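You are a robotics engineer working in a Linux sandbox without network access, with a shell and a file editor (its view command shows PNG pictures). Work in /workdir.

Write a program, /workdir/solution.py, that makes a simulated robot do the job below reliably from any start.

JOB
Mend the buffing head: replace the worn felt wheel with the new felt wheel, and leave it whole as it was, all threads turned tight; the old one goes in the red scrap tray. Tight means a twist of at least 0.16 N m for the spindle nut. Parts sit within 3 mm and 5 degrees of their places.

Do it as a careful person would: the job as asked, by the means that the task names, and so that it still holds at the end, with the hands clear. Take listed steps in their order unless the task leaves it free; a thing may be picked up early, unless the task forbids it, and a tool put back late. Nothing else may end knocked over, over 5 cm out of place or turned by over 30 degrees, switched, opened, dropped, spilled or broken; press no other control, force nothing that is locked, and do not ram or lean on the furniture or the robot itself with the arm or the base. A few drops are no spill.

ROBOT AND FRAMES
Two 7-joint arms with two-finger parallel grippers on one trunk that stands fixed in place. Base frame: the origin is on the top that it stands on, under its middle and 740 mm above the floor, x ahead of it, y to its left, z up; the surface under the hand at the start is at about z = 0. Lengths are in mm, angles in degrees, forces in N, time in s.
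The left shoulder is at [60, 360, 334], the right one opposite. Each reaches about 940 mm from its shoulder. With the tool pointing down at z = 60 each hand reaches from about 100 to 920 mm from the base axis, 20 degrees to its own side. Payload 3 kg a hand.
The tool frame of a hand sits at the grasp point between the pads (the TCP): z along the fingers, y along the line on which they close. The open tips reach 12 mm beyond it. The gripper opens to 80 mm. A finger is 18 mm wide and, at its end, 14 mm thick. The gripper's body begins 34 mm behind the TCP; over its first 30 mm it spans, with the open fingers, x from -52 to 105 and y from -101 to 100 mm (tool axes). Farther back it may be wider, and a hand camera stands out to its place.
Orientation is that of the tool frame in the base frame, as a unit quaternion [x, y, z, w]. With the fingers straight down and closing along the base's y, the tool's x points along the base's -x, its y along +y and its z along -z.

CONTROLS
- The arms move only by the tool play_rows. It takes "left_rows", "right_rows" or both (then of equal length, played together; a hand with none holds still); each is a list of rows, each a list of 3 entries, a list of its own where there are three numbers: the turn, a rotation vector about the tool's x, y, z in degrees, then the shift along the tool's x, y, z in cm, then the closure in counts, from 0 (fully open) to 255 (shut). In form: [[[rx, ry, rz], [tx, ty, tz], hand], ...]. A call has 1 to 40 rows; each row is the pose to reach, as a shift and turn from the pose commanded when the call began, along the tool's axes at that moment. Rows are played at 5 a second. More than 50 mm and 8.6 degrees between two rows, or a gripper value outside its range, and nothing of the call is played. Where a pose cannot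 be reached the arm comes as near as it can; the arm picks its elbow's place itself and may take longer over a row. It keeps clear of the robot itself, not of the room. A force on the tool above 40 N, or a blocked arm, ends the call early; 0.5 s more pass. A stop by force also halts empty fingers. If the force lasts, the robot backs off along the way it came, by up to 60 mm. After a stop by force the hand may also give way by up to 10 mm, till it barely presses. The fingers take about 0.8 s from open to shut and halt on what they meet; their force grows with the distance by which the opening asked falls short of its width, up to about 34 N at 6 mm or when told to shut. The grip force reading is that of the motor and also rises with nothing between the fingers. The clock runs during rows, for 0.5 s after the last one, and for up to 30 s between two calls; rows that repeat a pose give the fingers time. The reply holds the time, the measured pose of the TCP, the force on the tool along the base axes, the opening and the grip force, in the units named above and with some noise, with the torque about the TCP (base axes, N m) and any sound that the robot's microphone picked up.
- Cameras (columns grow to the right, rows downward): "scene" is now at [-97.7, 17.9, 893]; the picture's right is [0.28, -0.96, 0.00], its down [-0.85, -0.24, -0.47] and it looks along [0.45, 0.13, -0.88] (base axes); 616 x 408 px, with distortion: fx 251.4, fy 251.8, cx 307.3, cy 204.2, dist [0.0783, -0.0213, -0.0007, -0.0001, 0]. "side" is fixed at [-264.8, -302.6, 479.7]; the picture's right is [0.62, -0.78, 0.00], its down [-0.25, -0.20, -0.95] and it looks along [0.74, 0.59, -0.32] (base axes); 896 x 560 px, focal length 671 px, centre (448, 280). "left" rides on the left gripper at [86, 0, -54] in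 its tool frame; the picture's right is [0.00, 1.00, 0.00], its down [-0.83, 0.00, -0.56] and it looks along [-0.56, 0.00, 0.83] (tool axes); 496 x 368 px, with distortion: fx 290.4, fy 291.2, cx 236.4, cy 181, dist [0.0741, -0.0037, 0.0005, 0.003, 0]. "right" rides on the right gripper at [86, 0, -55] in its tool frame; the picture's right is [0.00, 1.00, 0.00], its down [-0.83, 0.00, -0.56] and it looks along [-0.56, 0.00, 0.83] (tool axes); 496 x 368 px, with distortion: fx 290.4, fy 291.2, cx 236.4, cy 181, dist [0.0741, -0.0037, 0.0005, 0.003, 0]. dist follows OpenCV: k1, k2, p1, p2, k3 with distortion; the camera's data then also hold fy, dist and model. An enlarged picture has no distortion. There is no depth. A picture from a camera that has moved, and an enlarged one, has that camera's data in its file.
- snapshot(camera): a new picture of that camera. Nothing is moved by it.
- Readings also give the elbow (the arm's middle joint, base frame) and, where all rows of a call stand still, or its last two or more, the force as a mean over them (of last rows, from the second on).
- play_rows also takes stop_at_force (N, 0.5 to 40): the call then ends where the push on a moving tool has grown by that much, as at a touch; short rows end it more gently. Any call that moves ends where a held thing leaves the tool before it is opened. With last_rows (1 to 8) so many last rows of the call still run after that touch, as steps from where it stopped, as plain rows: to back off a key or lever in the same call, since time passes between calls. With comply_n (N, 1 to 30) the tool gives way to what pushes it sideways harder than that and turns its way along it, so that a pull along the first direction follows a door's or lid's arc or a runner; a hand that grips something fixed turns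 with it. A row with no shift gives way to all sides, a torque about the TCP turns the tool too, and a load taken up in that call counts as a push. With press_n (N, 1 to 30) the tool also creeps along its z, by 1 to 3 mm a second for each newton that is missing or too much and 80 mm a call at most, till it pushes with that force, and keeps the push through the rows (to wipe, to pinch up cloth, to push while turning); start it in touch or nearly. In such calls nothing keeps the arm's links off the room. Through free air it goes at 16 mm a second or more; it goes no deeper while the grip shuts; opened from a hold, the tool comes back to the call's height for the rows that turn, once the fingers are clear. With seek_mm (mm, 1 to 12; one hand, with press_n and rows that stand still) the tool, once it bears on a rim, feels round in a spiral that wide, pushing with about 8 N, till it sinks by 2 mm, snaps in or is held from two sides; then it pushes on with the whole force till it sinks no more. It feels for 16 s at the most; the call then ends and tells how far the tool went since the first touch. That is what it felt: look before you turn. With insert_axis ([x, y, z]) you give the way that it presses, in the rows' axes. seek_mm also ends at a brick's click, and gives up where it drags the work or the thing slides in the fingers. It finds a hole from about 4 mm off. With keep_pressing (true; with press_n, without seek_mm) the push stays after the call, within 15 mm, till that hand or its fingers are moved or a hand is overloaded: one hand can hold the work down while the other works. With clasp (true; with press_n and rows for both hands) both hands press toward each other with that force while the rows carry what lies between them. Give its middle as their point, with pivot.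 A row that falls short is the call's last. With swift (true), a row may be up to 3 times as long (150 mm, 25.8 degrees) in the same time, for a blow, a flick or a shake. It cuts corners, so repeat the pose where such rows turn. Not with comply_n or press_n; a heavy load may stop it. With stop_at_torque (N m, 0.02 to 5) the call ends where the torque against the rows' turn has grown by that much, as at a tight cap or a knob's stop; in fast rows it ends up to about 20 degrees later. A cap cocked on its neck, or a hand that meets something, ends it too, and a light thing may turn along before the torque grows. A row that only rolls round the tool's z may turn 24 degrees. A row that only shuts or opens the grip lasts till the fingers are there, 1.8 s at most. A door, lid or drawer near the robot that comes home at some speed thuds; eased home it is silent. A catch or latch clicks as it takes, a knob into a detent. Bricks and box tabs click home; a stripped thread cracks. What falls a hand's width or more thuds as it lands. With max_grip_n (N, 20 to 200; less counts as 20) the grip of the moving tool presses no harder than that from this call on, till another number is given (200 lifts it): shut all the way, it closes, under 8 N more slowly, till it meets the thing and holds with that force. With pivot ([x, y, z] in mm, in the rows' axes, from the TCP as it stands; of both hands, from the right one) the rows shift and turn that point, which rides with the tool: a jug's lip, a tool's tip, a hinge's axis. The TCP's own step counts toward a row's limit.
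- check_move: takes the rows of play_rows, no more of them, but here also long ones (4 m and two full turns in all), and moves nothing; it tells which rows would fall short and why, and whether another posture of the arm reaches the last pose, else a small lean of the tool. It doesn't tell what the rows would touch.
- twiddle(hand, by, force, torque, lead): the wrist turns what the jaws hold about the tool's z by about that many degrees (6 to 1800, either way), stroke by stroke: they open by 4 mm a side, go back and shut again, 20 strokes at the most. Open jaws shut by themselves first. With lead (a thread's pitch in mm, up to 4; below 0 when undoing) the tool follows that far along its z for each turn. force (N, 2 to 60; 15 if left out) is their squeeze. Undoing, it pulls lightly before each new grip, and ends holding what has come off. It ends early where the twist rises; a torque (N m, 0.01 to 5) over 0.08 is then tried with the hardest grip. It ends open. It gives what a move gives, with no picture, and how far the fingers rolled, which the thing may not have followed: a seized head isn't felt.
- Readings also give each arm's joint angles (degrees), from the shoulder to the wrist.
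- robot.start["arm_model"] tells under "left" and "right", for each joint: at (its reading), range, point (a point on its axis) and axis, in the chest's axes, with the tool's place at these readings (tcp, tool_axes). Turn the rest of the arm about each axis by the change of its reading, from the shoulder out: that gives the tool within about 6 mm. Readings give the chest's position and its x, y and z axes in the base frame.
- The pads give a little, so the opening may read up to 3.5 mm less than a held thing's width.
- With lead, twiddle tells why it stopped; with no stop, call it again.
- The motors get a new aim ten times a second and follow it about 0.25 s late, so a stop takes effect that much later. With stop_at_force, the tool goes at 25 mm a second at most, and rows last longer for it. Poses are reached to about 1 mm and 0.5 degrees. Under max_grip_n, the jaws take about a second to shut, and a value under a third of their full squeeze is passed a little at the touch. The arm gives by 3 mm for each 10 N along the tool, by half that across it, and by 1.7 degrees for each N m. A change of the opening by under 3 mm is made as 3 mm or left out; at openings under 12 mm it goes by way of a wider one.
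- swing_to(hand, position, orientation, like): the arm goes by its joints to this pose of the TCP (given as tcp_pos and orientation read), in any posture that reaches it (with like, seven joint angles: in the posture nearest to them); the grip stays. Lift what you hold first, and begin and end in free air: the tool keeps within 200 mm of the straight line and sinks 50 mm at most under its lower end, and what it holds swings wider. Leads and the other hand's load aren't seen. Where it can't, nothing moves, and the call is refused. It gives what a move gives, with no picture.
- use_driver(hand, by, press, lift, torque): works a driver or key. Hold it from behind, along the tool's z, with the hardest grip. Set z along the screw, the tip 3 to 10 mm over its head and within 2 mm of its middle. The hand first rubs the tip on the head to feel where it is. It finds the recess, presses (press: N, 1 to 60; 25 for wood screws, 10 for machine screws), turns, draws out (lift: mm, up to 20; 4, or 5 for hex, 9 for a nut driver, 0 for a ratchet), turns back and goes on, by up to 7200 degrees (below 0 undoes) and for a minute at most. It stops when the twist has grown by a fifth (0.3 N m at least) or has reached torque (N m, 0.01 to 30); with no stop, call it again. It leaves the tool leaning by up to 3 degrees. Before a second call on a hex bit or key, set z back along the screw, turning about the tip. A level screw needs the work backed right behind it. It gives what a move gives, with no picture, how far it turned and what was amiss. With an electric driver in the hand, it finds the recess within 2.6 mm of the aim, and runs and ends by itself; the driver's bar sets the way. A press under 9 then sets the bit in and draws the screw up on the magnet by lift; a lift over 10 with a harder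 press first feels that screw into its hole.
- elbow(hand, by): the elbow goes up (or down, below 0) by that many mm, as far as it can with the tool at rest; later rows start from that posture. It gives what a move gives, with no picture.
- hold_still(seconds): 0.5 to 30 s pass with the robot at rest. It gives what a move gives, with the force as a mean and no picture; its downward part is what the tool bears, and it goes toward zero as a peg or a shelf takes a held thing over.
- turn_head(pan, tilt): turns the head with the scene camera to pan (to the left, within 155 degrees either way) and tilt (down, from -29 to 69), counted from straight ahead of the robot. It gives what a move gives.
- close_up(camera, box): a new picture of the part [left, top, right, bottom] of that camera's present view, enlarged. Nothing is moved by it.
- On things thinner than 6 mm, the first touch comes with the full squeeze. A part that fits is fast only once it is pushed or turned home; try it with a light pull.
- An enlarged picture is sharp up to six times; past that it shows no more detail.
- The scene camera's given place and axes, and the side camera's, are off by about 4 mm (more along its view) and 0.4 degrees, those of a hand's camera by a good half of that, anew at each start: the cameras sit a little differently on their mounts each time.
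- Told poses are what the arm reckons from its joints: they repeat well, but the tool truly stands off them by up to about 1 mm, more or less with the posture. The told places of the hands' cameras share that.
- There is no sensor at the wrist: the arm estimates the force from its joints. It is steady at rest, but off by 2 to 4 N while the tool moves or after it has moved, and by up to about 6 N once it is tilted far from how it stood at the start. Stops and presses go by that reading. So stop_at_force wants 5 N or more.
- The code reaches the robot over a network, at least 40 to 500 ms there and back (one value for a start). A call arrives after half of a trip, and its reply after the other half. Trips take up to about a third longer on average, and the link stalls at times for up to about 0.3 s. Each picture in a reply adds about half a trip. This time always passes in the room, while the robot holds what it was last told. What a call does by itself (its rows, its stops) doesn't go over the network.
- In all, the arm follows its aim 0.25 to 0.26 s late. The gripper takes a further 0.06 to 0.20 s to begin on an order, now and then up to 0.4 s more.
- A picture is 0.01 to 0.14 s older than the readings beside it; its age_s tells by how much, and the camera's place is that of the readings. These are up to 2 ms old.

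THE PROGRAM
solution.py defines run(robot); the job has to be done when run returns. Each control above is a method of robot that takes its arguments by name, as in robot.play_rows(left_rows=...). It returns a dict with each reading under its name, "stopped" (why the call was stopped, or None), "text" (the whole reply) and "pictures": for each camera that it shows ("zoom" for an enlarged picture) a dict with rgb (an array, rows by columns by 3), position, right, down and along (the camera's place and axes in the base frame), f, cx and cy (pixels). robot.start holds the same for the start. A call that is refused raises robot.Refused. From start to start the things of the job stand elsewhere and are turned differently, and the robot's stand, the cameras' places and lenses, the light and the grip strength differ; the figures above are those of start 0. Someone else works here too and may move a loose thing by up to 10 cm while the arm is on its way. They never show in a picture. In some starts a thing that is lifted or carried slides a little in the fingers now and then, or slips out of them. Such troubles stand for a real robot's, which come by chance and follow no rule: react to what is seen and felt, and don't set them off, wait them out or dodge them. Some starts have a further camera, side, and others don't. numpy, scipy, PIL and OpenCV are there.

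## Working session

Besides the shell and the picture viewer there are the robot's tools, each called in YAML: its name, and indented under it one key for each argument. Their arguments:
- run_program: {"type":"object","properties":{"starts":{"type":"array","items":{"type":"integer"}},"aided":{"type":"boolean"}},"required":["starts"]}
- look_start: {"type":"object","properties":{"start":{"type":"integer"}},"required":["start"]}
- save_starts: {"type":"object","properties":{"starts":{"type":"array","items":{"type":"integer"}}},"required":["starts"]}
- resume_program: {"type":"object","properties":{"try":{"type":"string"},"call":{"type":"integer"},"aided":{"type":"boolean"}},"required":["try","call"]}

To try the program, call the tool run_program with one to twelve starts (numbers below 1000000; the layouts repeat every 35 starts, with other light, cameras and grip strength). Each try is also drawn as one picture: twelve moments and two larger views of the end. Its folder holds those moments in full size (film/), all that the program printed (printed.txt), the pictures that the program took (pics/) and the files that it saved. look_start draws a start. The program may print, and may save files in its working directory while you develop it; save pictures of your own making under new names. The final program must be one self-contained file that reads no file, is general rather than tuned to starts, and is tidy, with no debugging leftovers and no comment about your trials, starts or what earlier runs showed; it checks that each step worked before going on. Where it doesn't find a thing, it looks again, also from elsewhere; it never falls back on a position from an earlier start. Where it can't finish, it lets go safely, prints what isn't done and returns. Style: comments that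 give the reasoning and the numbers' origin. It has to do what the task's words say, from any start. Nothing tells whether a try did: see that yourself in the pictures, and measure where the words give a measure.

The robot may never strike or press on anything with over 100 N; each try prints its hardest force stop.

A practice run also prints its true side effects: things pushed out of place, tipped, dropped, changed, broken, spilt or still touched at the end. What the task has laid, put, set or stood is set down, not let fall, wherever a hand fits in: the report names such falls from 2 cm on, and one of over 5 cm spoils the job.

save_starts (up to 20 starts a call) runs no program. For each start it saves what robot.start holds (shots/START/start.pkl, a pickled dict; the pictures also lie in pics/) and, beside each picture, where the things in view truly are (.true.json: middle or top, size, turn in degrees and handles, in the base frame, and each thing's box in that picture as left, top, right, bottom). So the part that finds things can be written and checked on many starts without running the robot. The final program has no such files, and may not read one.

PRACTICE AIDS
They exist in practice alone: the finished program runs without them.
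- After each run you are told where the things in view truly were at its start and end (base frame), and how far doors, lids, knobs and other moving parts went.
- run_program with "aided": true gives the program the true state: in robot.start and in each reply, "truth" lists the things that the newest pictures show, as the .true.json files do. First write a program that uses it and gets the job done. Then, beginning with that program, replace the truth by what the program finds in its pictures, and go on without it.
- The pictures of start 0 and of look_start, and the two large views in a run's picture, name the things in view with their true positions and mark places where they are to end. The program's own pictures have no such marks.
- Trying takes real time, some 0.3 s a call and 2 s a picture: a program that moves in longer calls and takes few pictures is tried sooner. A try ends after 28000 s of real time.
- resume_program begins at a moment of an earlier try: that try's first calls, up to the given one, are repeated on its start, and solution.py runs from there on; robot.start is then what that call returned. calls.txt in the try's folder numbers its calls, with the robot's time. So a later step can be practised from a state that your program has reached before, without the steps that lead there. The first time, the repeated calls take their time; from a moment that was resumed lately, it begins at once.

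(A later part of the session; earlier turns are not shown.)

```bash
cd /workdir && ls runs; ls runs/012_start0; grep -v ' move ' runs/012_start0/printed.txt | cut -c1-260 | head -220; cat off.py t2.py t4.py m.py
```

```text
003_start0
004_start0
005_start0
006_start0
007_start0
008_start0
009_start0
010_start0
012_start0
calls.txt
film
film.png
pics
printed.txt
solution.py
#0 t=0 look_from ['left', [400, 330]]
   #3 look: tray [[308.9, 381.0], 123.11] {'new': [277.8, 65.3, 0.0]}
#3 t=7 look_from ['right', [330, -40]]
   #6 look: tray [[308.9, 381.0], 123.11] {'new': [277.3, 62.2, 0.0]}
#6 t=14 take_off ['nut']
   #9 FIT nut dof2 from [359.5, 198.7, 177.0] -> [365.1, 209.7, 177.0] pitch 0.0 contrast 0.61 shows True | truth ([365.0, 210.0, 169.0], 0)
#9 t=19 unscrew [[365.1, 209.7, 162.0]]
   #12 twiddle {'by': -1800, 'lead': -1.25} {'stopped': None, 't': 97.3, 'fingers rolled': -941.0, 'strokes': 7} tcp [365.0, 209.9, 179.5] w 48.4 J [14, 42, 56, 103, -42, 58, -195]
   #16 FIT nut dof1 from [365.1, 209.7, 184.8] -> [365.1, 209.7, 180.3] pitch 0.0 contrast 0.55 shows True | truth ([365.0, 210.0, 172.0], 0)
   #19 twiddle {'by': -1800, 'lead': -1.25} {'stopped': None, 't': 176.7, 'fingers rolled': -940.0, 'strokes': 6} tcp [365.0, 210.2, 182.4] w 47.6 J [14, 43, 57, 102, -42, 58, -195]
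   #23 FIT nut dof1 from [365.1, 209.7, 184.8] -> [365.1, 209.7, 183.4] pitch 0.0 contrast 0.52 shows True | truth ([365.0, 210.0, 176.0], 0)
      #26 STOP it has come off its thread and is still held
   #26 twiddle {'by': -1800, 'lead': -1.25} {'stopped': 'it has come off its thread and is still held', 't': 211.5, 'fingers rolled': -400.0, 'strokes': 3} tcp [364.6, 209.4, 188.5] w 31.2 J [13, 43, 58, 102, -42, 60, -194]
#26 t=212 slide [205.0]
#27 t=213 park ['nut', 'right', 0]
   #30 look: tray [[306.3, 377.6], 122.74] {'new': [277.3, 62.2, 0.0]}
      #32 STOP stopped in row 11 (right hand): the force on the tool changed by as much as was asked; the commanded pose now lies on the row's line, as far along as 
   #35 look: tray [[306.4, 377.6], 122.57] {'new': [277.3, 62.2, 0.0], 'nut': [227.0, 276.0, 0.0]}
#35 t=231 take_off ['flange']
   #38 FIT flange dof1 from [365.1, 209.7, 174.2] -> [365.1, 209.7, 161.9] pitch 0.0 contrast 0.68 shows True | truth ([365.0, 210.0, 157.0], 0)
   #41 grip w 39.0 F [1.4, 0.8, 2.8] tcp [364.8, 209.6, 166.8]
#41 t=240 slide [205.0]
#42 t=242 park ['flange', 'right', 0]
   #45 look: tray [[306.4, 377.6], 122.57] {'new': [277.3, 62.2, 0.0], 'nut': [228.0, 275.0, 0.0]}
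      #47 STOP stopped in row 10 (right hand): the force on the tool changed by as much as was asked; the commanded pose now lies on the row's line, as far along as 
   #50 look: tray [[306.4, 377.6], 122.57] {'new': [78.3, 176.0, 0.0], 'nut': [228.0, 276.0, 0.0], 'flange': [181.0, 160.0, 0.0]}
#50 t=256 take_off ['mop']
   #53 FIT mop dof1 from [365.1, 209.7, 173.8] -> [365.1, 209.7, 153.7] pitch 0.0 contrast 0.55 shows True | truth ([365.0, 210.0, 143.0], 0)
   #56 grip w 57.3 F [0.9, 1.7, -0.2] tcp [364.9, 209.8, 148.2]
#56 t=267 slide [205.0]
#57 t=270 park ['mop', 'right', 0]
   #60 look: tray [[306.4, 377.6], 122.57] {'new': [78.3, 176.0, 0.0], 'nut': [730.3, -184.3, 0.0], 'flange': [181.0, 160.0, 0.0]}
      #62 STOP stopped in row 11 (right hand): the force on the tool changed by as much as was asked; the commanded pose now lies on the row's line, as far along as 
   #65 look: tray [[306.4, 377.6], 122.57] {'new': [78.3, 176.0, 0.0], 'nut': [730.7, -184.9, 0.0], 'flange': [181.0, 160.0, 0.0], 'mop': [370.6, 12.0, 0.0]}
#65 t=282 take_off ['collar']
   #69 FIT collar dof2 from [365.1, 209.7, 134.0] -> [364.4, 210.8, 134.0] pitch 0.0 contrast 0.46 shows True | truth ([365.0, 210.0, 126.0], 0)
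   #72 grip w 23.0 F [1.6, 1.0, -1.2] tcp [366.0, 209.4, 134.4]
#72 t=297 slide [205.0]
#73 t=302 park ['collar', 'left', 38.0]
   #76 look: tray [[308.9, 380.3], 122.91] {'new': [78.3, 176.0, 0.0], 'nut': [228.0, 277.0, 0.0], 'flange': [314.2, 263.3, 0.0], 'mop': [370.6, 12.0, 0.0]}
      #78 STOP stopped in row 10 (left hand): the force on the tool changed by as much as was asked; the commanded pose now lies on the row's line, as far along as t
   #81 look: tray [[309.2, 380.4], 123.18] {'new': [78.3, 176.0, 0.0], 'nut': [228.7, 277.3, 0.0], 'flange': [314.2, 262.5, 0.0], 'mop': [370.6, 12.0, 0.0], 'collar': [419.5, 444.0, 0.0]}
#81 t=314 take_off ['worn']
   #84 FIT worn dof1 from [364.4, 210.8, 157.8] -> [364.4, 210.8, 119.8] pitch 0.0 contrast 0.45 shows True | truth ([365.0, 210.0, 108.0], 0)
   #87 grip w 55.0 F [1.9, 0.5, -1.3] tcp [366.1, 209.5, 115.0]
#87 t=325 slide [205.0]
#88 t=329 scrap []
   #91 look: tray [[309.3, 380.5], 123.69] {'new': [78.3, 176.0, 0.0], 'nut': [228.7, 277.3, 0.0], 'flange': [314.2, 261.8, 0.0], 'mop': [370.6, 12.0, 0.0], 'collar': [419.5, 444.0, 0.0]}
      #94 STOP stopped in row 11 (left hand): the force on the tool changed by as much as was asked; the commanded pose now lies on the row's line, as far along as t
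   #97 look: tray [[309.8, 380.2], 123.27] {'new': [78.3, 176.0, 0.0], 'nut': [228.7, 277.3, 0.0], 'flange': [313.1, 262.4, 0.0], 'mop': [370.6, 12.0, 0.0], 'collar': [419.0, 443.0, 0.0], 'worn': [319.8, 387.3, 4.0]}
#97 t=343 put_in_tray ['worn']
#97 t=343 put_on ['new']
#97 t=343 look_from ['left', [113.3, 176.0]]
   #99 look: tray [[309.8, 380.2], 123.27] {'new': [276.2, 64.2, 0.0], 'nut': [226.0, 275.0, 0.0], 'flange': [179.4, 158.0, 0.0], 'mop': [370.6, 12.0, 0.0], 'collar': [419.0, 443.0, 0.0], 'worn': [319.8, 387.3, 4.0]}
#99 t=347 pick ['new', 'left', 38.0]
   #102 look: tray [[309.8, 380.2], 123.27] {'new': [276.4, 65.0, 0.0], 'nut': [227.3, 275.3, 0.0], 'flange': [180.0, 159.4, 0.0], 'mop': [366.0, 14.6, 0.0], 'collar': [419.0, 443.0, 0.0], 'worn': [319.8, 387.3, 4.0]}
   #104 FIT new dof2 from [276.4, 65.0, 20.0] -> [276.7, 64.3, 20.0] pitch 0.0 contrast 0.74 shows True | truth ([278.0, 64.0, 10.0], 0)
   #107 grip w 54.6 F [1.7, 4.0, -0.8] tcp [277.1, 62.0, 17.1]
#108 t=361 thread ['new']
   #110 FIT new dof3 from [363.8, 211.8, 218.2] -> [362.9, 212.0, 219.8] pitch 1.7 contrast 0.78 shows True | truth ([364.0, 212.0, 208.0], 0)
#112 t=366 slide [112.48]
      #113 STOP stopped in row 17 (left hand): the force on the tool changed by as much as was asked; the commanded pose now lies on the row's line, as far along as t
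      #115 STOP stopped in row 2 (left hand): the force on the tool changed by as much as was asked; the commanded pose now lies on the row's line, as far along as th
      #117 STOP stopped in row 2 (left hand): the force on the tool changed by as much as was asked; the commanded pose now lies on the row's line, as far along as th
      #119 STOP stopped in row 2 (left hand): the force on the tool changed by as much as was asked; the commanded pose now lies on the row's line, as far along as th
   #126 FIT new dof1 from [364.4, 210.8, 157.8] -> [364.4, 210.8, 121.4] pitch 0.0 contrast 0.49 shows True | truth ([365.0, 210.0, 108.0], 0)
#126 t=383 put_on ['collar']
#126 t=383 pick ['collar', 'left', 38.0]
   #129 look: tray [[309.2, 380.2], 123.69] {'nut': [229.0, 277.0, 0.0], 'flange': [314.2, 261.8, 0.0], 'mop': [366.0, 14.6, 0.0], 'collar': [420.0, 444.0, 0.0], 'worn': [318.2, 386.2, 4.0]}
   #131 FIT collar dof2 from [420.0, 444.0, 16.0] -> [420.5, 443.7, 16.0] pitch 0.0 contrast 0.71 shows True | truth ([420.0, 444.0, 8.0], 0)
   #134 grip w 23.0 F [2.3, 0.6, -1.9] tcp [422.8, 443.2, 16.8]
#135 t=396 thread ['collar']
   #137 FIT collar dof3 from [364.0, 211.8, 213.6] -> [362.8, 212.2, 216.6] pitch 4.1 contrast 0.72 shows True | truth ([364.0, 212.0, 206.0], 0)
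#139 t=400 slide [131.29]
      #140 STOP stopped in row 13 (left hand): the force on the tool changed by as much as was asked; the commanded pose now lies on the row's line, as far along as t
      #142 STOP stopped in row 2 (left hand): the force on the tool changed by as much as was asked; the commanded pose now lies on the row's line, as far along as th
      #144 STOP stopped in row 2 (left hand): the force on the tool changed by as much as was asked; the commanded pose now lies on the row's line, as far along as th
      #146 STOP stopped in row 2 (left hand): the force on the tool changed by as much as was asked; the commanded pose now lies on the row's line, as far along as th
      #148 STOP stopped in row 2 (left hand): the force on the tool changed by as much as was asked; the commanded pose now lies on the row's line, as far along as th
spacer collar: it doesn't go down the spindle; trying again
#150 t=416 free_hand ['collar']
#151 t=417 park ['collar', 'left', 38.0]
   #153 look: tray [[309.2, 380.2], 123.69] {'nut': [227.0, 276.0, 0.0], 'flange': [180.0, 159.4, 0.0], 'mop': [366.0, 14.6, 0.0], 'worn': [318.2, 386.2, 4.0]}
      #155 STOP stopped in row 10 (left hand): the force on the tool changed by as much as was asked; the commanded pose now lies on the row's line, as far along as t
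   #158 look: tray [[309.2, 380.2], 123.69] {'nut': [227.0, 276.0, 0.0], 'flange': [180.0, 159.4, 0.0], 'mop': [366.0, 14.6, 0.0], 'worn': [318.2, 386.2, 4.0], 'collar': [251.0, 109.0, 0.0]}
#158 t=429 put_on ['collar']
#158 t=429 pick ['collar', 'left', 38.0]
   #161 look: tray [[309.2, 380.2], 123.69] {'nut': [228.0, 276.0, 0.0], 'flange': [180.2, 159.8, 0.0], 'mop': [366.0, 14.6, 0.0], 'worn': [318.2, 386.2, 4.0], 'collar': [251.0, 109.0, 0.0]}
   #163 FIT collar dof2 from [251.0, 109.0, 16.0] -> [250.4, 108.6, 16.0] pitch 0.0 contrast 0.73 shows True | truth ([252.0, 108.0, 8.0], 0)
   #166 grip w 23.0 F [1.8, 4.3, 0.2] tcp [250.6, 106.1, 17.1]
#167 t=440 thread ['collar']
   #169 FIT collar dof3 from [364.9, 211.0, 213.8] -> [364.4, 210.9, 215.1] pitch 0.6 contrast 0.76 shows True | truth ([365.0, 211.0, 206.0], 0)
#171 t=445 slide [132.75]
      #172 STOP stopped in row 13 (left hand): the force on the tool changed by as much as was asked; the commanded pose now lies on the row's line, as far along as t
   #177 FIT collar dof1 from [364.4, 210.8, 163.8] -> [364.4, 210.8, 135.8] pitch 0.0 contrast 0.47 shows True | truth ([365.0, 210.0, 126.0], 0)
#177 t=453 put_on ['mop']
#177 t=453 pick ['mop', 'right', 0]
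   #181 look: tray [[309.2, 380.2], 123.69] {'nut': [231.0, 273.0, 0.0], 'flange': [180.2, 159.8, 0.0], 'mop': [371.0, 12.0, 0.0], 'worn': [318.2, 386.2, 4.0]}
   #183 FIT mop dof2 from [371.0, 12.0, 18.0] -> [372.3, 12.5, 18.0] pitch 0.0 contrast 0.65 shows True | truth ([372.0, 13.0, 9.0], 0)
   #186 grip w 57.3 F [0.6, 1.0, 0.1] tcp [372.1, 12.9, 14.2]
#187 t=470 thread ['mop']
   #189 FIT mop dof3 from [365.7, 210.0, 219.0] -> [364.5, 209.3, 219.2] pitch -0.1 contrast 0.76 shows True | truth ([365.0, 209.0, 210.0], 0)
#191 t=475 slide [146.77]
   #197 FIT mop dof1 from [365.1, 209.7, 173.8] -> [365.1, 209.7, 152.6] pitch 0.0 contrast 0.51 shows True | truth ([365.0, 210.0, 143.0], 0)
#197 t=482 put_on ['flange']
#197 t=482 pick ['flange', 'right', 0]
   #200 look: tray [[309.2, 380.2], 123.69] {'nut': [228.0, 276.0, 0.0], 'flange': [181.0, 160.0, 0.0], 'worn': [318.2, 386.2, 4.0]}
   #202 FIT flange dof2 from [181.0, 160.0, 9.5] -> [180.6, 159.8, 9.5] pitch 0.0 contrast 0.80 shows True | truth ([180.0, 159.0, 5.0], 0)
   #205 grip w 39.0 F [2.3, 2.1, -0.2] tcp [181.1, 160.0, 14.2]
#206 t=496 thread ['flange']
   #208 FIT flange dof3 from [365.0, 210.5, 210.6] -> [366.0, 211.5, 209.3] pitch -1.1 contrast 0.68 shows True | truth ([365.0, 211.0, 205.0], 0)
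#210 t=502 slide [166.3]
   #216 FIT flange dof1 from [365.1, 209.7, 174.2] -> [365.1, 209.7, 161.7] pitch 0.0 contrast 0.67 shows True | truth ([365.0, 210.0, 157.0], 0)
#216 t=508 put_on ['nut']
#216 t=508 pick ['nut', 'right', 0]
   #219 look: tray [[305.9, 376.8], 122.66] {'nut': [226.7, 275.3, 0.0], 'worn': [318.8, 385.6, 4.0]}
   #221 FIT nut dof2 from [226.7, 275.3, 15.0] -> [227.9, 275.7, 15.0] pitch 0.0 contrast 0.66 shows True | truth ([228.0, 276.0, 8.0], 0)
   #224 grip w 31.2 F [2.7, 1.9, 0.0] tcp [227.5, 276.2, 14.7]
#225 t=521 thread ['nut']
   #227 FIT nut dof3 from [364.9, 210.5, 217.0] -> [365.0, 211.2, 215.6] pitch -0.2 contrast 0.84 shows True | truth ([365.0, 210.0, 209.0], 0)
#229 t=525 slide [184.91]
#230 t=526 tighten []
   #231 twiddle {'by': 1800, 'lead': 1.25, 'torque': 0.27} {'stopped': None, 't': 592.9, 'fingers rolled': 990.0, 'strokes': 7} tcp [365.0, 209.9, 181.0] w 48.4 J [52, 27, 10, 104, -7, 49, 95]
   #235 FIT nut dof1 from [365.1, 209.7, 184.8] -> [365.1, 209.7, 180.8] pitch 0.0 contrast 0.55 shows True | truth ([365.0, 210.0, 173.0], 0)
   #238 twiddle {'by': 1800, 'lead': 1.25, 'torque': 0.27} {'stopped': None, 't': 666.7, 'fingers rolled': 1000.0, 'strokes': 7} tcp [364.9, 209.7, 176.5] w 47.6 J [56, 27, 6, 106, -3, 47, 102]
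   #242 FIT nut dof1 from [365.1, 209.7, 184.8] -> [365.1, 209.7, 177.2] pitch 0.0 contrast 0.61 shows True | truth ([365.0, 210.0, 170.0], 0)
      #245 STOP the twist at the wrist rose to the torque asked for
   #245 twiddle {'by': 1800, 'lead': 1.25, 'torque': 0.27} {'stopped': 'the twist at the wrist rose to the torque asked for', 't': 702.1, 'fingers rolled': 180.0, 'strokes': 4} tcp [365.0, 210.1, 176.0] w 48.8 J [36, 30, 28, 105, -18, 49, -29]
   #249 FIT nut dof1 from [365.1, 209.7, 184.8] -> [365.1, 209.7, 176.9] pitch 0.0 contrast 0.62 shows True | truth ([365.0, 210.0, 169.0], 0)
END t=710 calls=250
# offline helpers: rebuild views from a run's pictures
import json,glob,os,sys,pickle,re
exec(''.join(open(f).read() for f in sorted(glob.glob('/workdir/src/*.py'))))
def load(f):
    p=json.load(open(f[:-4]+'.json')); p={k:(np.array(v) if isinstance(v,list) else v) for k,v in p.items()}; p['rgb']=np.ascontiguousarray(cv2.imread(f)[:,:,::-1]); return p
PARTS={'nut':NUT,'flange':FLANGE,'mop':MOP,'collar':COLLAR,'worn':WORN,'new':NEW}
def cam_axes(p): return np.array([p['right'],p['down'],p['along']]).T
class Off:
    def __init__(s,run,start):
        s.d=run; st=pickle.load(open(f'/workdir/shots/{start}/start.pkl','rb')); s.arms={}
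        class R: pass
        r=R(); r.start=st
        for side in('left','right'):
            a=Arm(r,side); p=st['pictures'][side]
            a.rel=cam_axes(p).T@a.axes; a.off=a.axes.T@(p['position']-a.tcp); s.arms[side]=a
    def view(s,name,side,opening):
        p=load(f'{s.d}/pics/{name}.png'); a=s.arms[side]
        a.axes=cam_axes(p)@a.rel; a.tcp=p['position']-a.axes@a.off; a.opening=opening
        a.lean=np.degrees(np.arctan2(a.axes[2,0],-a.axes[2,2])); a.yaw=np.degrees(np.arctan2(-a.axes[0,1],a.axes[1,1]))
        return a,a.view(p)
def draw(view,curves,scale=2,gamma=.6):
    im=cv2.resize((255*(view.rgb/255)**gamma).astype(np.uint8)[:,:,::-1],None,fx=scale,fy=scale,interpolation=cv2.INTER_CUBIC)
    for P,c in curves:
        for u,v in (view.pixels(P)+.5)*scale-.5: cv2.circle(im,(int(u*16),int(v*16)),24,c,-1,cv2.LINE_AA,4)
    return im
def rings(view,part,top,pitch=0,axis=UP):
    return top+Rotation.from_rotvec(pitch*axis,degrees=True).apply(visible_edges(part,view.eye-top)[0])
# offline planning check on scene pictures only
import sys,pickle,time,os,json,glob
from solution import *
class R: pass
for s in map(int,sys.argv[1:]):
    r=R(); r.start=pickle.load(open(f'shots/{s}/start.pkl','rb')); j=Job(r); b=j.bench
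    T={}
    for f in glob.glob(f'shots/{s}/pics/*.true.json'):
        for t in json.load(open(f))['things']: T[t['name']]=t
    b.head=np.array(T['spindle nut']['centre'][:2]); t=T['red scrap tray']; b.tray=(np.array((t.get('top') or t['centre'])[:2]),t['yaw'])
    b.loose[NEW]=at_height(T['new felt wheel']['centre'],0)
    sh=b.head-[365,210]; L=T['buffing head leaflet']; G=GRID-sh
    b.free=(G[...,0]>115)&(G[...,0]<740)&(G[...,1]>-185)&(G[...,1]<735)&(distance_map(np.array([60,360]))>90)
    d=GRID-L['centre'][:2]; u=heading(np.array(L['yaw']))[:2]; b.free&=~((abs(d@u)<210)&(abs(d@[-u[1],u[0]])<97))
    t0=time.time(); o=[]
    for name,side,lean,part,base,wo in(('spR','right',0,MOP,at_height(b.head,134),STACK),('spL','left',LEAN,WORN,at_height(b.head,98),STACK),('newL','left',LEAN,NEW,b.loose[NEW],NEW),('newR','right',0,NEW,b.loose[NEW],NEW)):
        y,m=j.rate(side,lean,part,base[None],wo); o.append('%s %4.0f/%4.0f'%(name,y[0],m[0]))
        if name=='trayL' and m[0]>-99: o.append('look %.0f'%j.arms['left'].joints.solve(at_height(base+90*heading(y[0]),215)[None],y,28)[0][0])
    p=j.tray_plan(); print(s,p[:2],np.round(p[2][:2]-b.tray[0]),round(p[3]),j.arms[p[0]].joints.solve(p[2][None]+20*UP,np.array([p[3]]),p[1])[0].round(),' '.join(o),'%.1fs'%(time.time()-t0))
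from off import *
import time,copy
o=Off('runs/012_start0',0); o7=Off('runs/007_start0',0); ims=[]; rng=np.random.default_rng(0)
for O,name,side,part,w in((o,'127_zoom','left',NEW,54.6),(o,'156_zoom','left',COLLAR,23),(o,'190_zoom','left',COLLAR,23),(o,'211_zoom','right',MOP,57.3),(o,'231_zoom','right',FLANGE,39),(o,'251_zoom','right',NUT,31.2),(o7,'044_zoom','right',FLANGE,39),(o7,'060_zoom','right',MOP,57.3),(o7,'081_zoom','left',COLLAR,22.6),(o7,'097_zoom','left',WORN,54.2)):
    a,v=O.view(name,side,w); top=a.tcp-grip_point(part,-part.height*UP,a.yaw,a.lean); y=a.axes[:,1]; B=np.array([heading(a.yaw),UP,y])
    t0=time.time(); t,p,c=fit_rings(v,part,top,B,[7,8,0],y,18); print(name,part.name,np.round(B@(t-top),2),'%.1f %.3f'%(p,c),'%.1fs'%(time.time()-t0),end=' | ')
    ims.append(draw(v,[(rings(v,part,t,p,y),(0,0,255))],1.3))
    for k in range(5):
        d=rng.uniform(-1,1,2)*[5,6]; dp=rng.uniform(-15,15); R=Rotation.from_rotvec(dp*y,degrees=True).as_matrix()
        u=copy.copy(v); u.eye=t+R@(v.eye-t); u.axes=v.axes@R.T
        t2,p2,c2=fit_rings(u,part,top+d@B[:2],B,[7,8,0],y,18); print(np.round([*(B@(t2-t))[:2],p2-dp-p],1),end='')
    print()
cv2.imwrite('v/a.png',np.vstack([np.hstack([cv2.resize(i,(645,478)) for i in ims[k:k+3]]) for k in(0,3,7)]))
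import sys,cv2,numpy as np,os
# m.py out cols width files...
out,cols,w=sys.argv[1],int(sys.argv[2]),int(sys.argv[3]); ims=[]
for f in sys.argv[4:]:
    im=cv2.imread(f); im=cv2.resize(im,(w,int(im.shape[0]*w/im.shape[1])),interpolation=cv2.INTER_AREA if w<im.shape[1] else cv2.INTER_CUBIC)
    cv2.putText(im,os.path.basename(f)[:-4],(4,16),0,0.5,(0,255,255),1); ims.append(im)
h=max(i.shape[0] for i in ims); ims=[np.pad(i,((0,h-i.shape[0]),(0,0),(0,0))) for i in ims]
while len(ims)%cols: ims.append(np.zeros_like(ims[0]))
cv2.imwrite(out,np.vstack([np.hstack(ims[i:i+cols]) for i in range(0,len(ims),cols)]))
```

```bash
cd /workdir && ls runs/012_start0/pics | tr '\n' ' '; echo; head -c 1500 shots/0/pics/000_scene.true.json; echo; head -30 runs/012_start0/calls.txt | cut -c1-200; cat t1.py
```

```text
000_left.json 000_left.png 000_right.json 000_right.png 000_scene.json 000_scene.png 000_side.json 000_side.png 004_left.json 004_left.png 008_right.json 008_right.png 012_right.json 012_right.png 021_right.json 021_right.png 029_right.json 029_right.png 038_right.json 038_right.png 044_right.json 044_right.png 047_right.json 047_right.png 055_right.json 055_right.png 061_right.json 061_right.png 064_right.json 064_right.png 072_right.json 072_right.png 078_right.json 078_right.png 082_left.json 082_left.png 090_left.json 090_left.png 096_left.json 096_left.png 099_left.json 099_left.png 107_left.json 107_left.png 113_left.json 113_left.png 116_left.json 116_left.png 119_left.json 119_left.png 121_left.json 121_left.png 127_zoom.json 127_zoom.png 144_left.json 144_left.png 148_left.json 148_left.png 150_left.json 150_left.png 156_zoom.json 156_zoom.png 173_left.json 173_left.png 179_left.json 179_left.png 182_left.json 182_left.png 184_left.json 184_left.png 190_zoom.json 190_zoom.png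 199_left.json 199_left.png 203_right.json 203_right.png 205_right.json 205_right.png 211_zoom.json 211_zoom.png 220_right.json 220_right.png 223_right.json 223_right.png 225_right.json 225_right.png 231_zoom.json 231_zoom.png 240_right.json 240_right.png 243_right.json 243_right.png 245_right.json 245_right.png 251_zoom.json 251_zoom.png 260_right.json 260_right.png 268_right.json 268_right.png 276_right.json 276_right.png 
{"time_s": 0.0, "things": [{"name": "new felt wheel", "centre": [278.0, 64.0, 10.0], "size": [56.0, 56.0, 20.0], "yaw": 58.0, "tilt": 0, "foot_top_z": [0.0, 20.0], "box": [315, 217, 330, 233]}, {"name": "spacer collar", "centre": [365.0, 210.0, 126.0], "size": [24.0, 24.0, 16.0], "yaw": -90.0, "tilt": 0, "foot_top_z": [118.0, 134.0]}, {"name": "cotton mop", "centre": [365.0, 210.0, 143.0], "size": [58.0, 58.0, 18.0], "yaw": -90.0, "tilt": 0, "foot_top_z": [134.0, 152.0], "box": [283, 171, 299, 186]}, {"name": "clamping flange", "centre": [365.0, 210.0, 157.0], "size": [40.0, 40.0, 9.0], "yaw": -90.0, "tilt": 0, "foot_top_z": [152.0, 161.0], "box": [285, 172, 296, 181]}, {"name": "spindle nut", "centre": [365.0, 210.0, 169.0], "size": [32.0, 32.0, 15.0], "yaw": -90.0, "tilt": 0, "foot_top_z": [162.0, 177.0], "box": [286, 169, 295, 179]}, {"name": "worn felt wheel", "centre": [365.0, 210.0, 108.0], "size": [56.0, 56.0, 20.0], "yaw": -90.0, "tilt": 0, "foot_top_z": [98.0, 118.0], "box": [284, 182, 300, 191]}, {"name": "red scrap tray", "top": [309.0, 380.0, 4.0], "size": [124.0, 104.0], "yaw": -57.0}, {"name": "buffing head leaflet", "centre": [586.0, 186.0, 133.0], "size": [420.0, 193.0, 265.0], "yaw": -100.0, "tilt": 0, "foot_top_z": [0.0, 265.0], "box": [260, 80, 378, 191]}]}
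1 4.9 s play_rows
2 7.4 s play_rows
3 7.4 s snapshot
4 10.1 s play_rows
5 13.9 s play_rows
6 13.9 s snapshot
7 16.8 s play_rows
8 18.9 s play_rows
9 19.0 s snapshot
10 20.6 s play_rows
11 22.0 s play_rows
12 97.3 s twiddle
13 98.2 s play_rows
14 104.4 s play_rows
15 105.3 s play_rows
16 105.4 s snapshot
17 106.8 s play_rows
18 108.2 s play_rows
19 176.7 s twiddle
20 177.6 s play_rows
21 183.8 s play_rows
22 184.9 s play_rows
23 185.0 s snapshot
24 186.2 s play_rows
25 187.8 s play_rows
26 211.5 s twiddle
27 212.9 s play_rows
28 214.7 s play_rows
29 222.1 s play_rows
30 222.2 s snapshot
import sys,glob,json,pickle,time,os
exec(open('src/a_head.py').read()+open('src/b_see.py').read())
def truth(s):
    T={}
    for f in glob.glob(f'shots/{s}/pics/*.true.json'):
        for t in json.load(open(f))['things']: T[t['name']]=t
    return T
S=sorted(int(s) for s in os.listdir('shots'))
if __name__=='__main__':
  for s in S:
    d=pickle.load(open(f'shots/{s}/start.pkl','rb')); T=truth(s); t0=time.time()
    out=[]
    for c in('left','right'):
        R=Rotation.from_quat(d[c+'_orientation']).as_matrix()
        e=camera_error(d['pictures'][c],np.array(d[c+'_tcp_pos']),R); out.append(np.round(e,1))
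    v=View(d['pictures']['scene'])
    sc=(v.share("black", TIP, 6, 13) * v.share("yellow", FLANGE.seat, 22, 28)* v.share("blue", HOUSING[1] - 10, 36, 52) * v.share("mat", 0, 95, 115))
    xy,b=peak(sc); H=np.array(T['spindle nut']['centre'][:2]); far=sc[np.linalg.norm(GRID-H,axis=-1)>40].max()
    w,ws=find_part(v,NEW); tr=find_tray(v); tt=T['red scrap tray']; tt=tt.get('top') or tt['centre']
    print(s,*out,'head',np.round(xy-H),'%.3f %.3f'%(b,far),'wheel',np.round(w-T['new felt wheel']['centre'][:2]),'%.2f'%ws,'tray',tr and (np.round(tr[0]-tt[:2]),tr[2]),'%.1fs'%(time.time()-t0))
```

View /workdir/runs/012_start0/film.png

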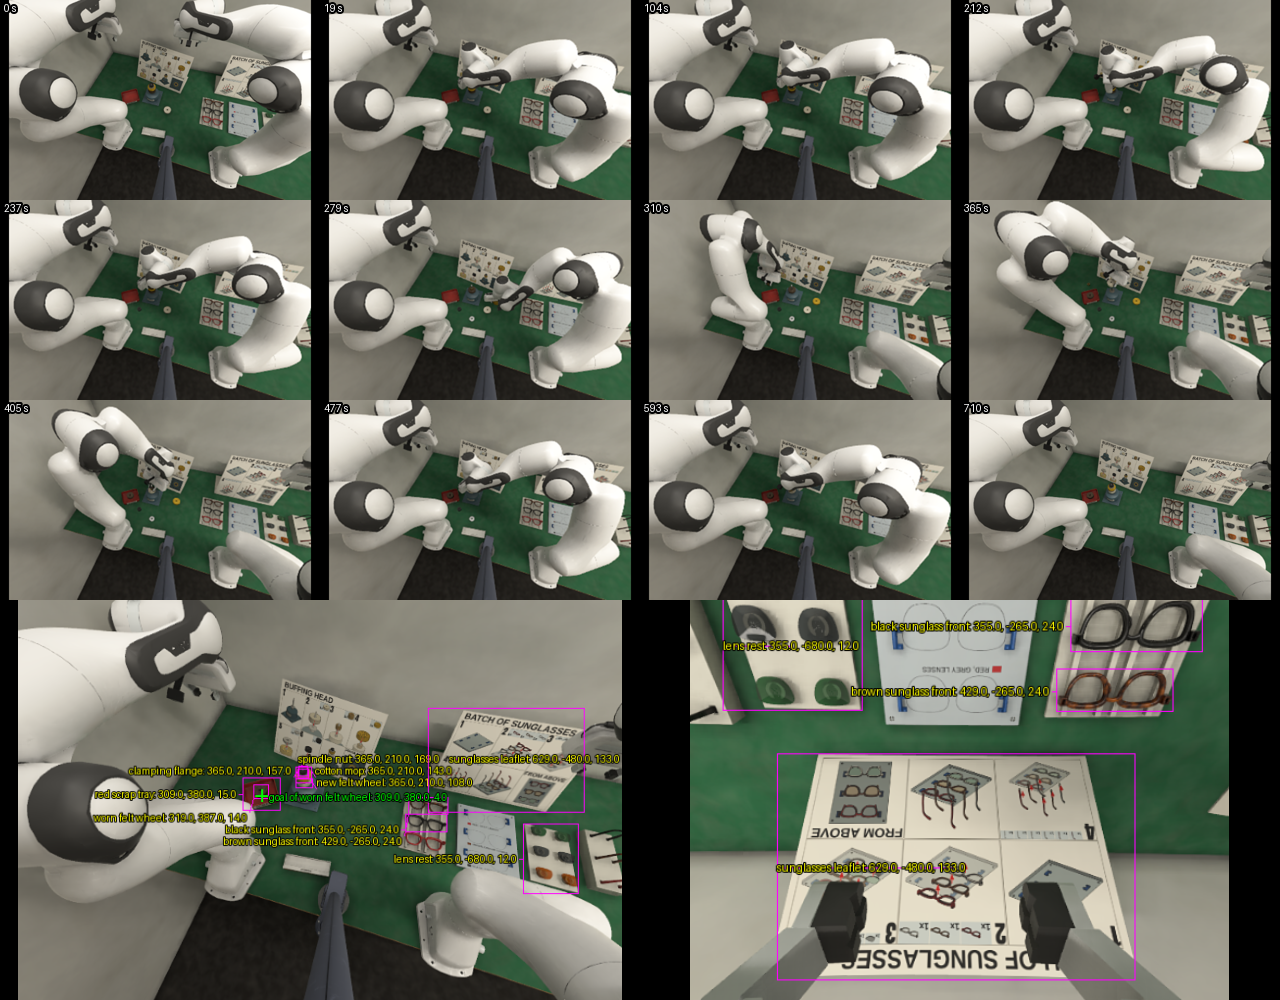

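```bash
cd /workdir && P=runs/012_start0/pics; python m.py v/a.png 3 496 $P/{004_left,008_right,038_right,044_right,061_right,072_right,090_left,096_left,116_left,119_left,121_left,148_left}.png
```

```text
(no output)
```

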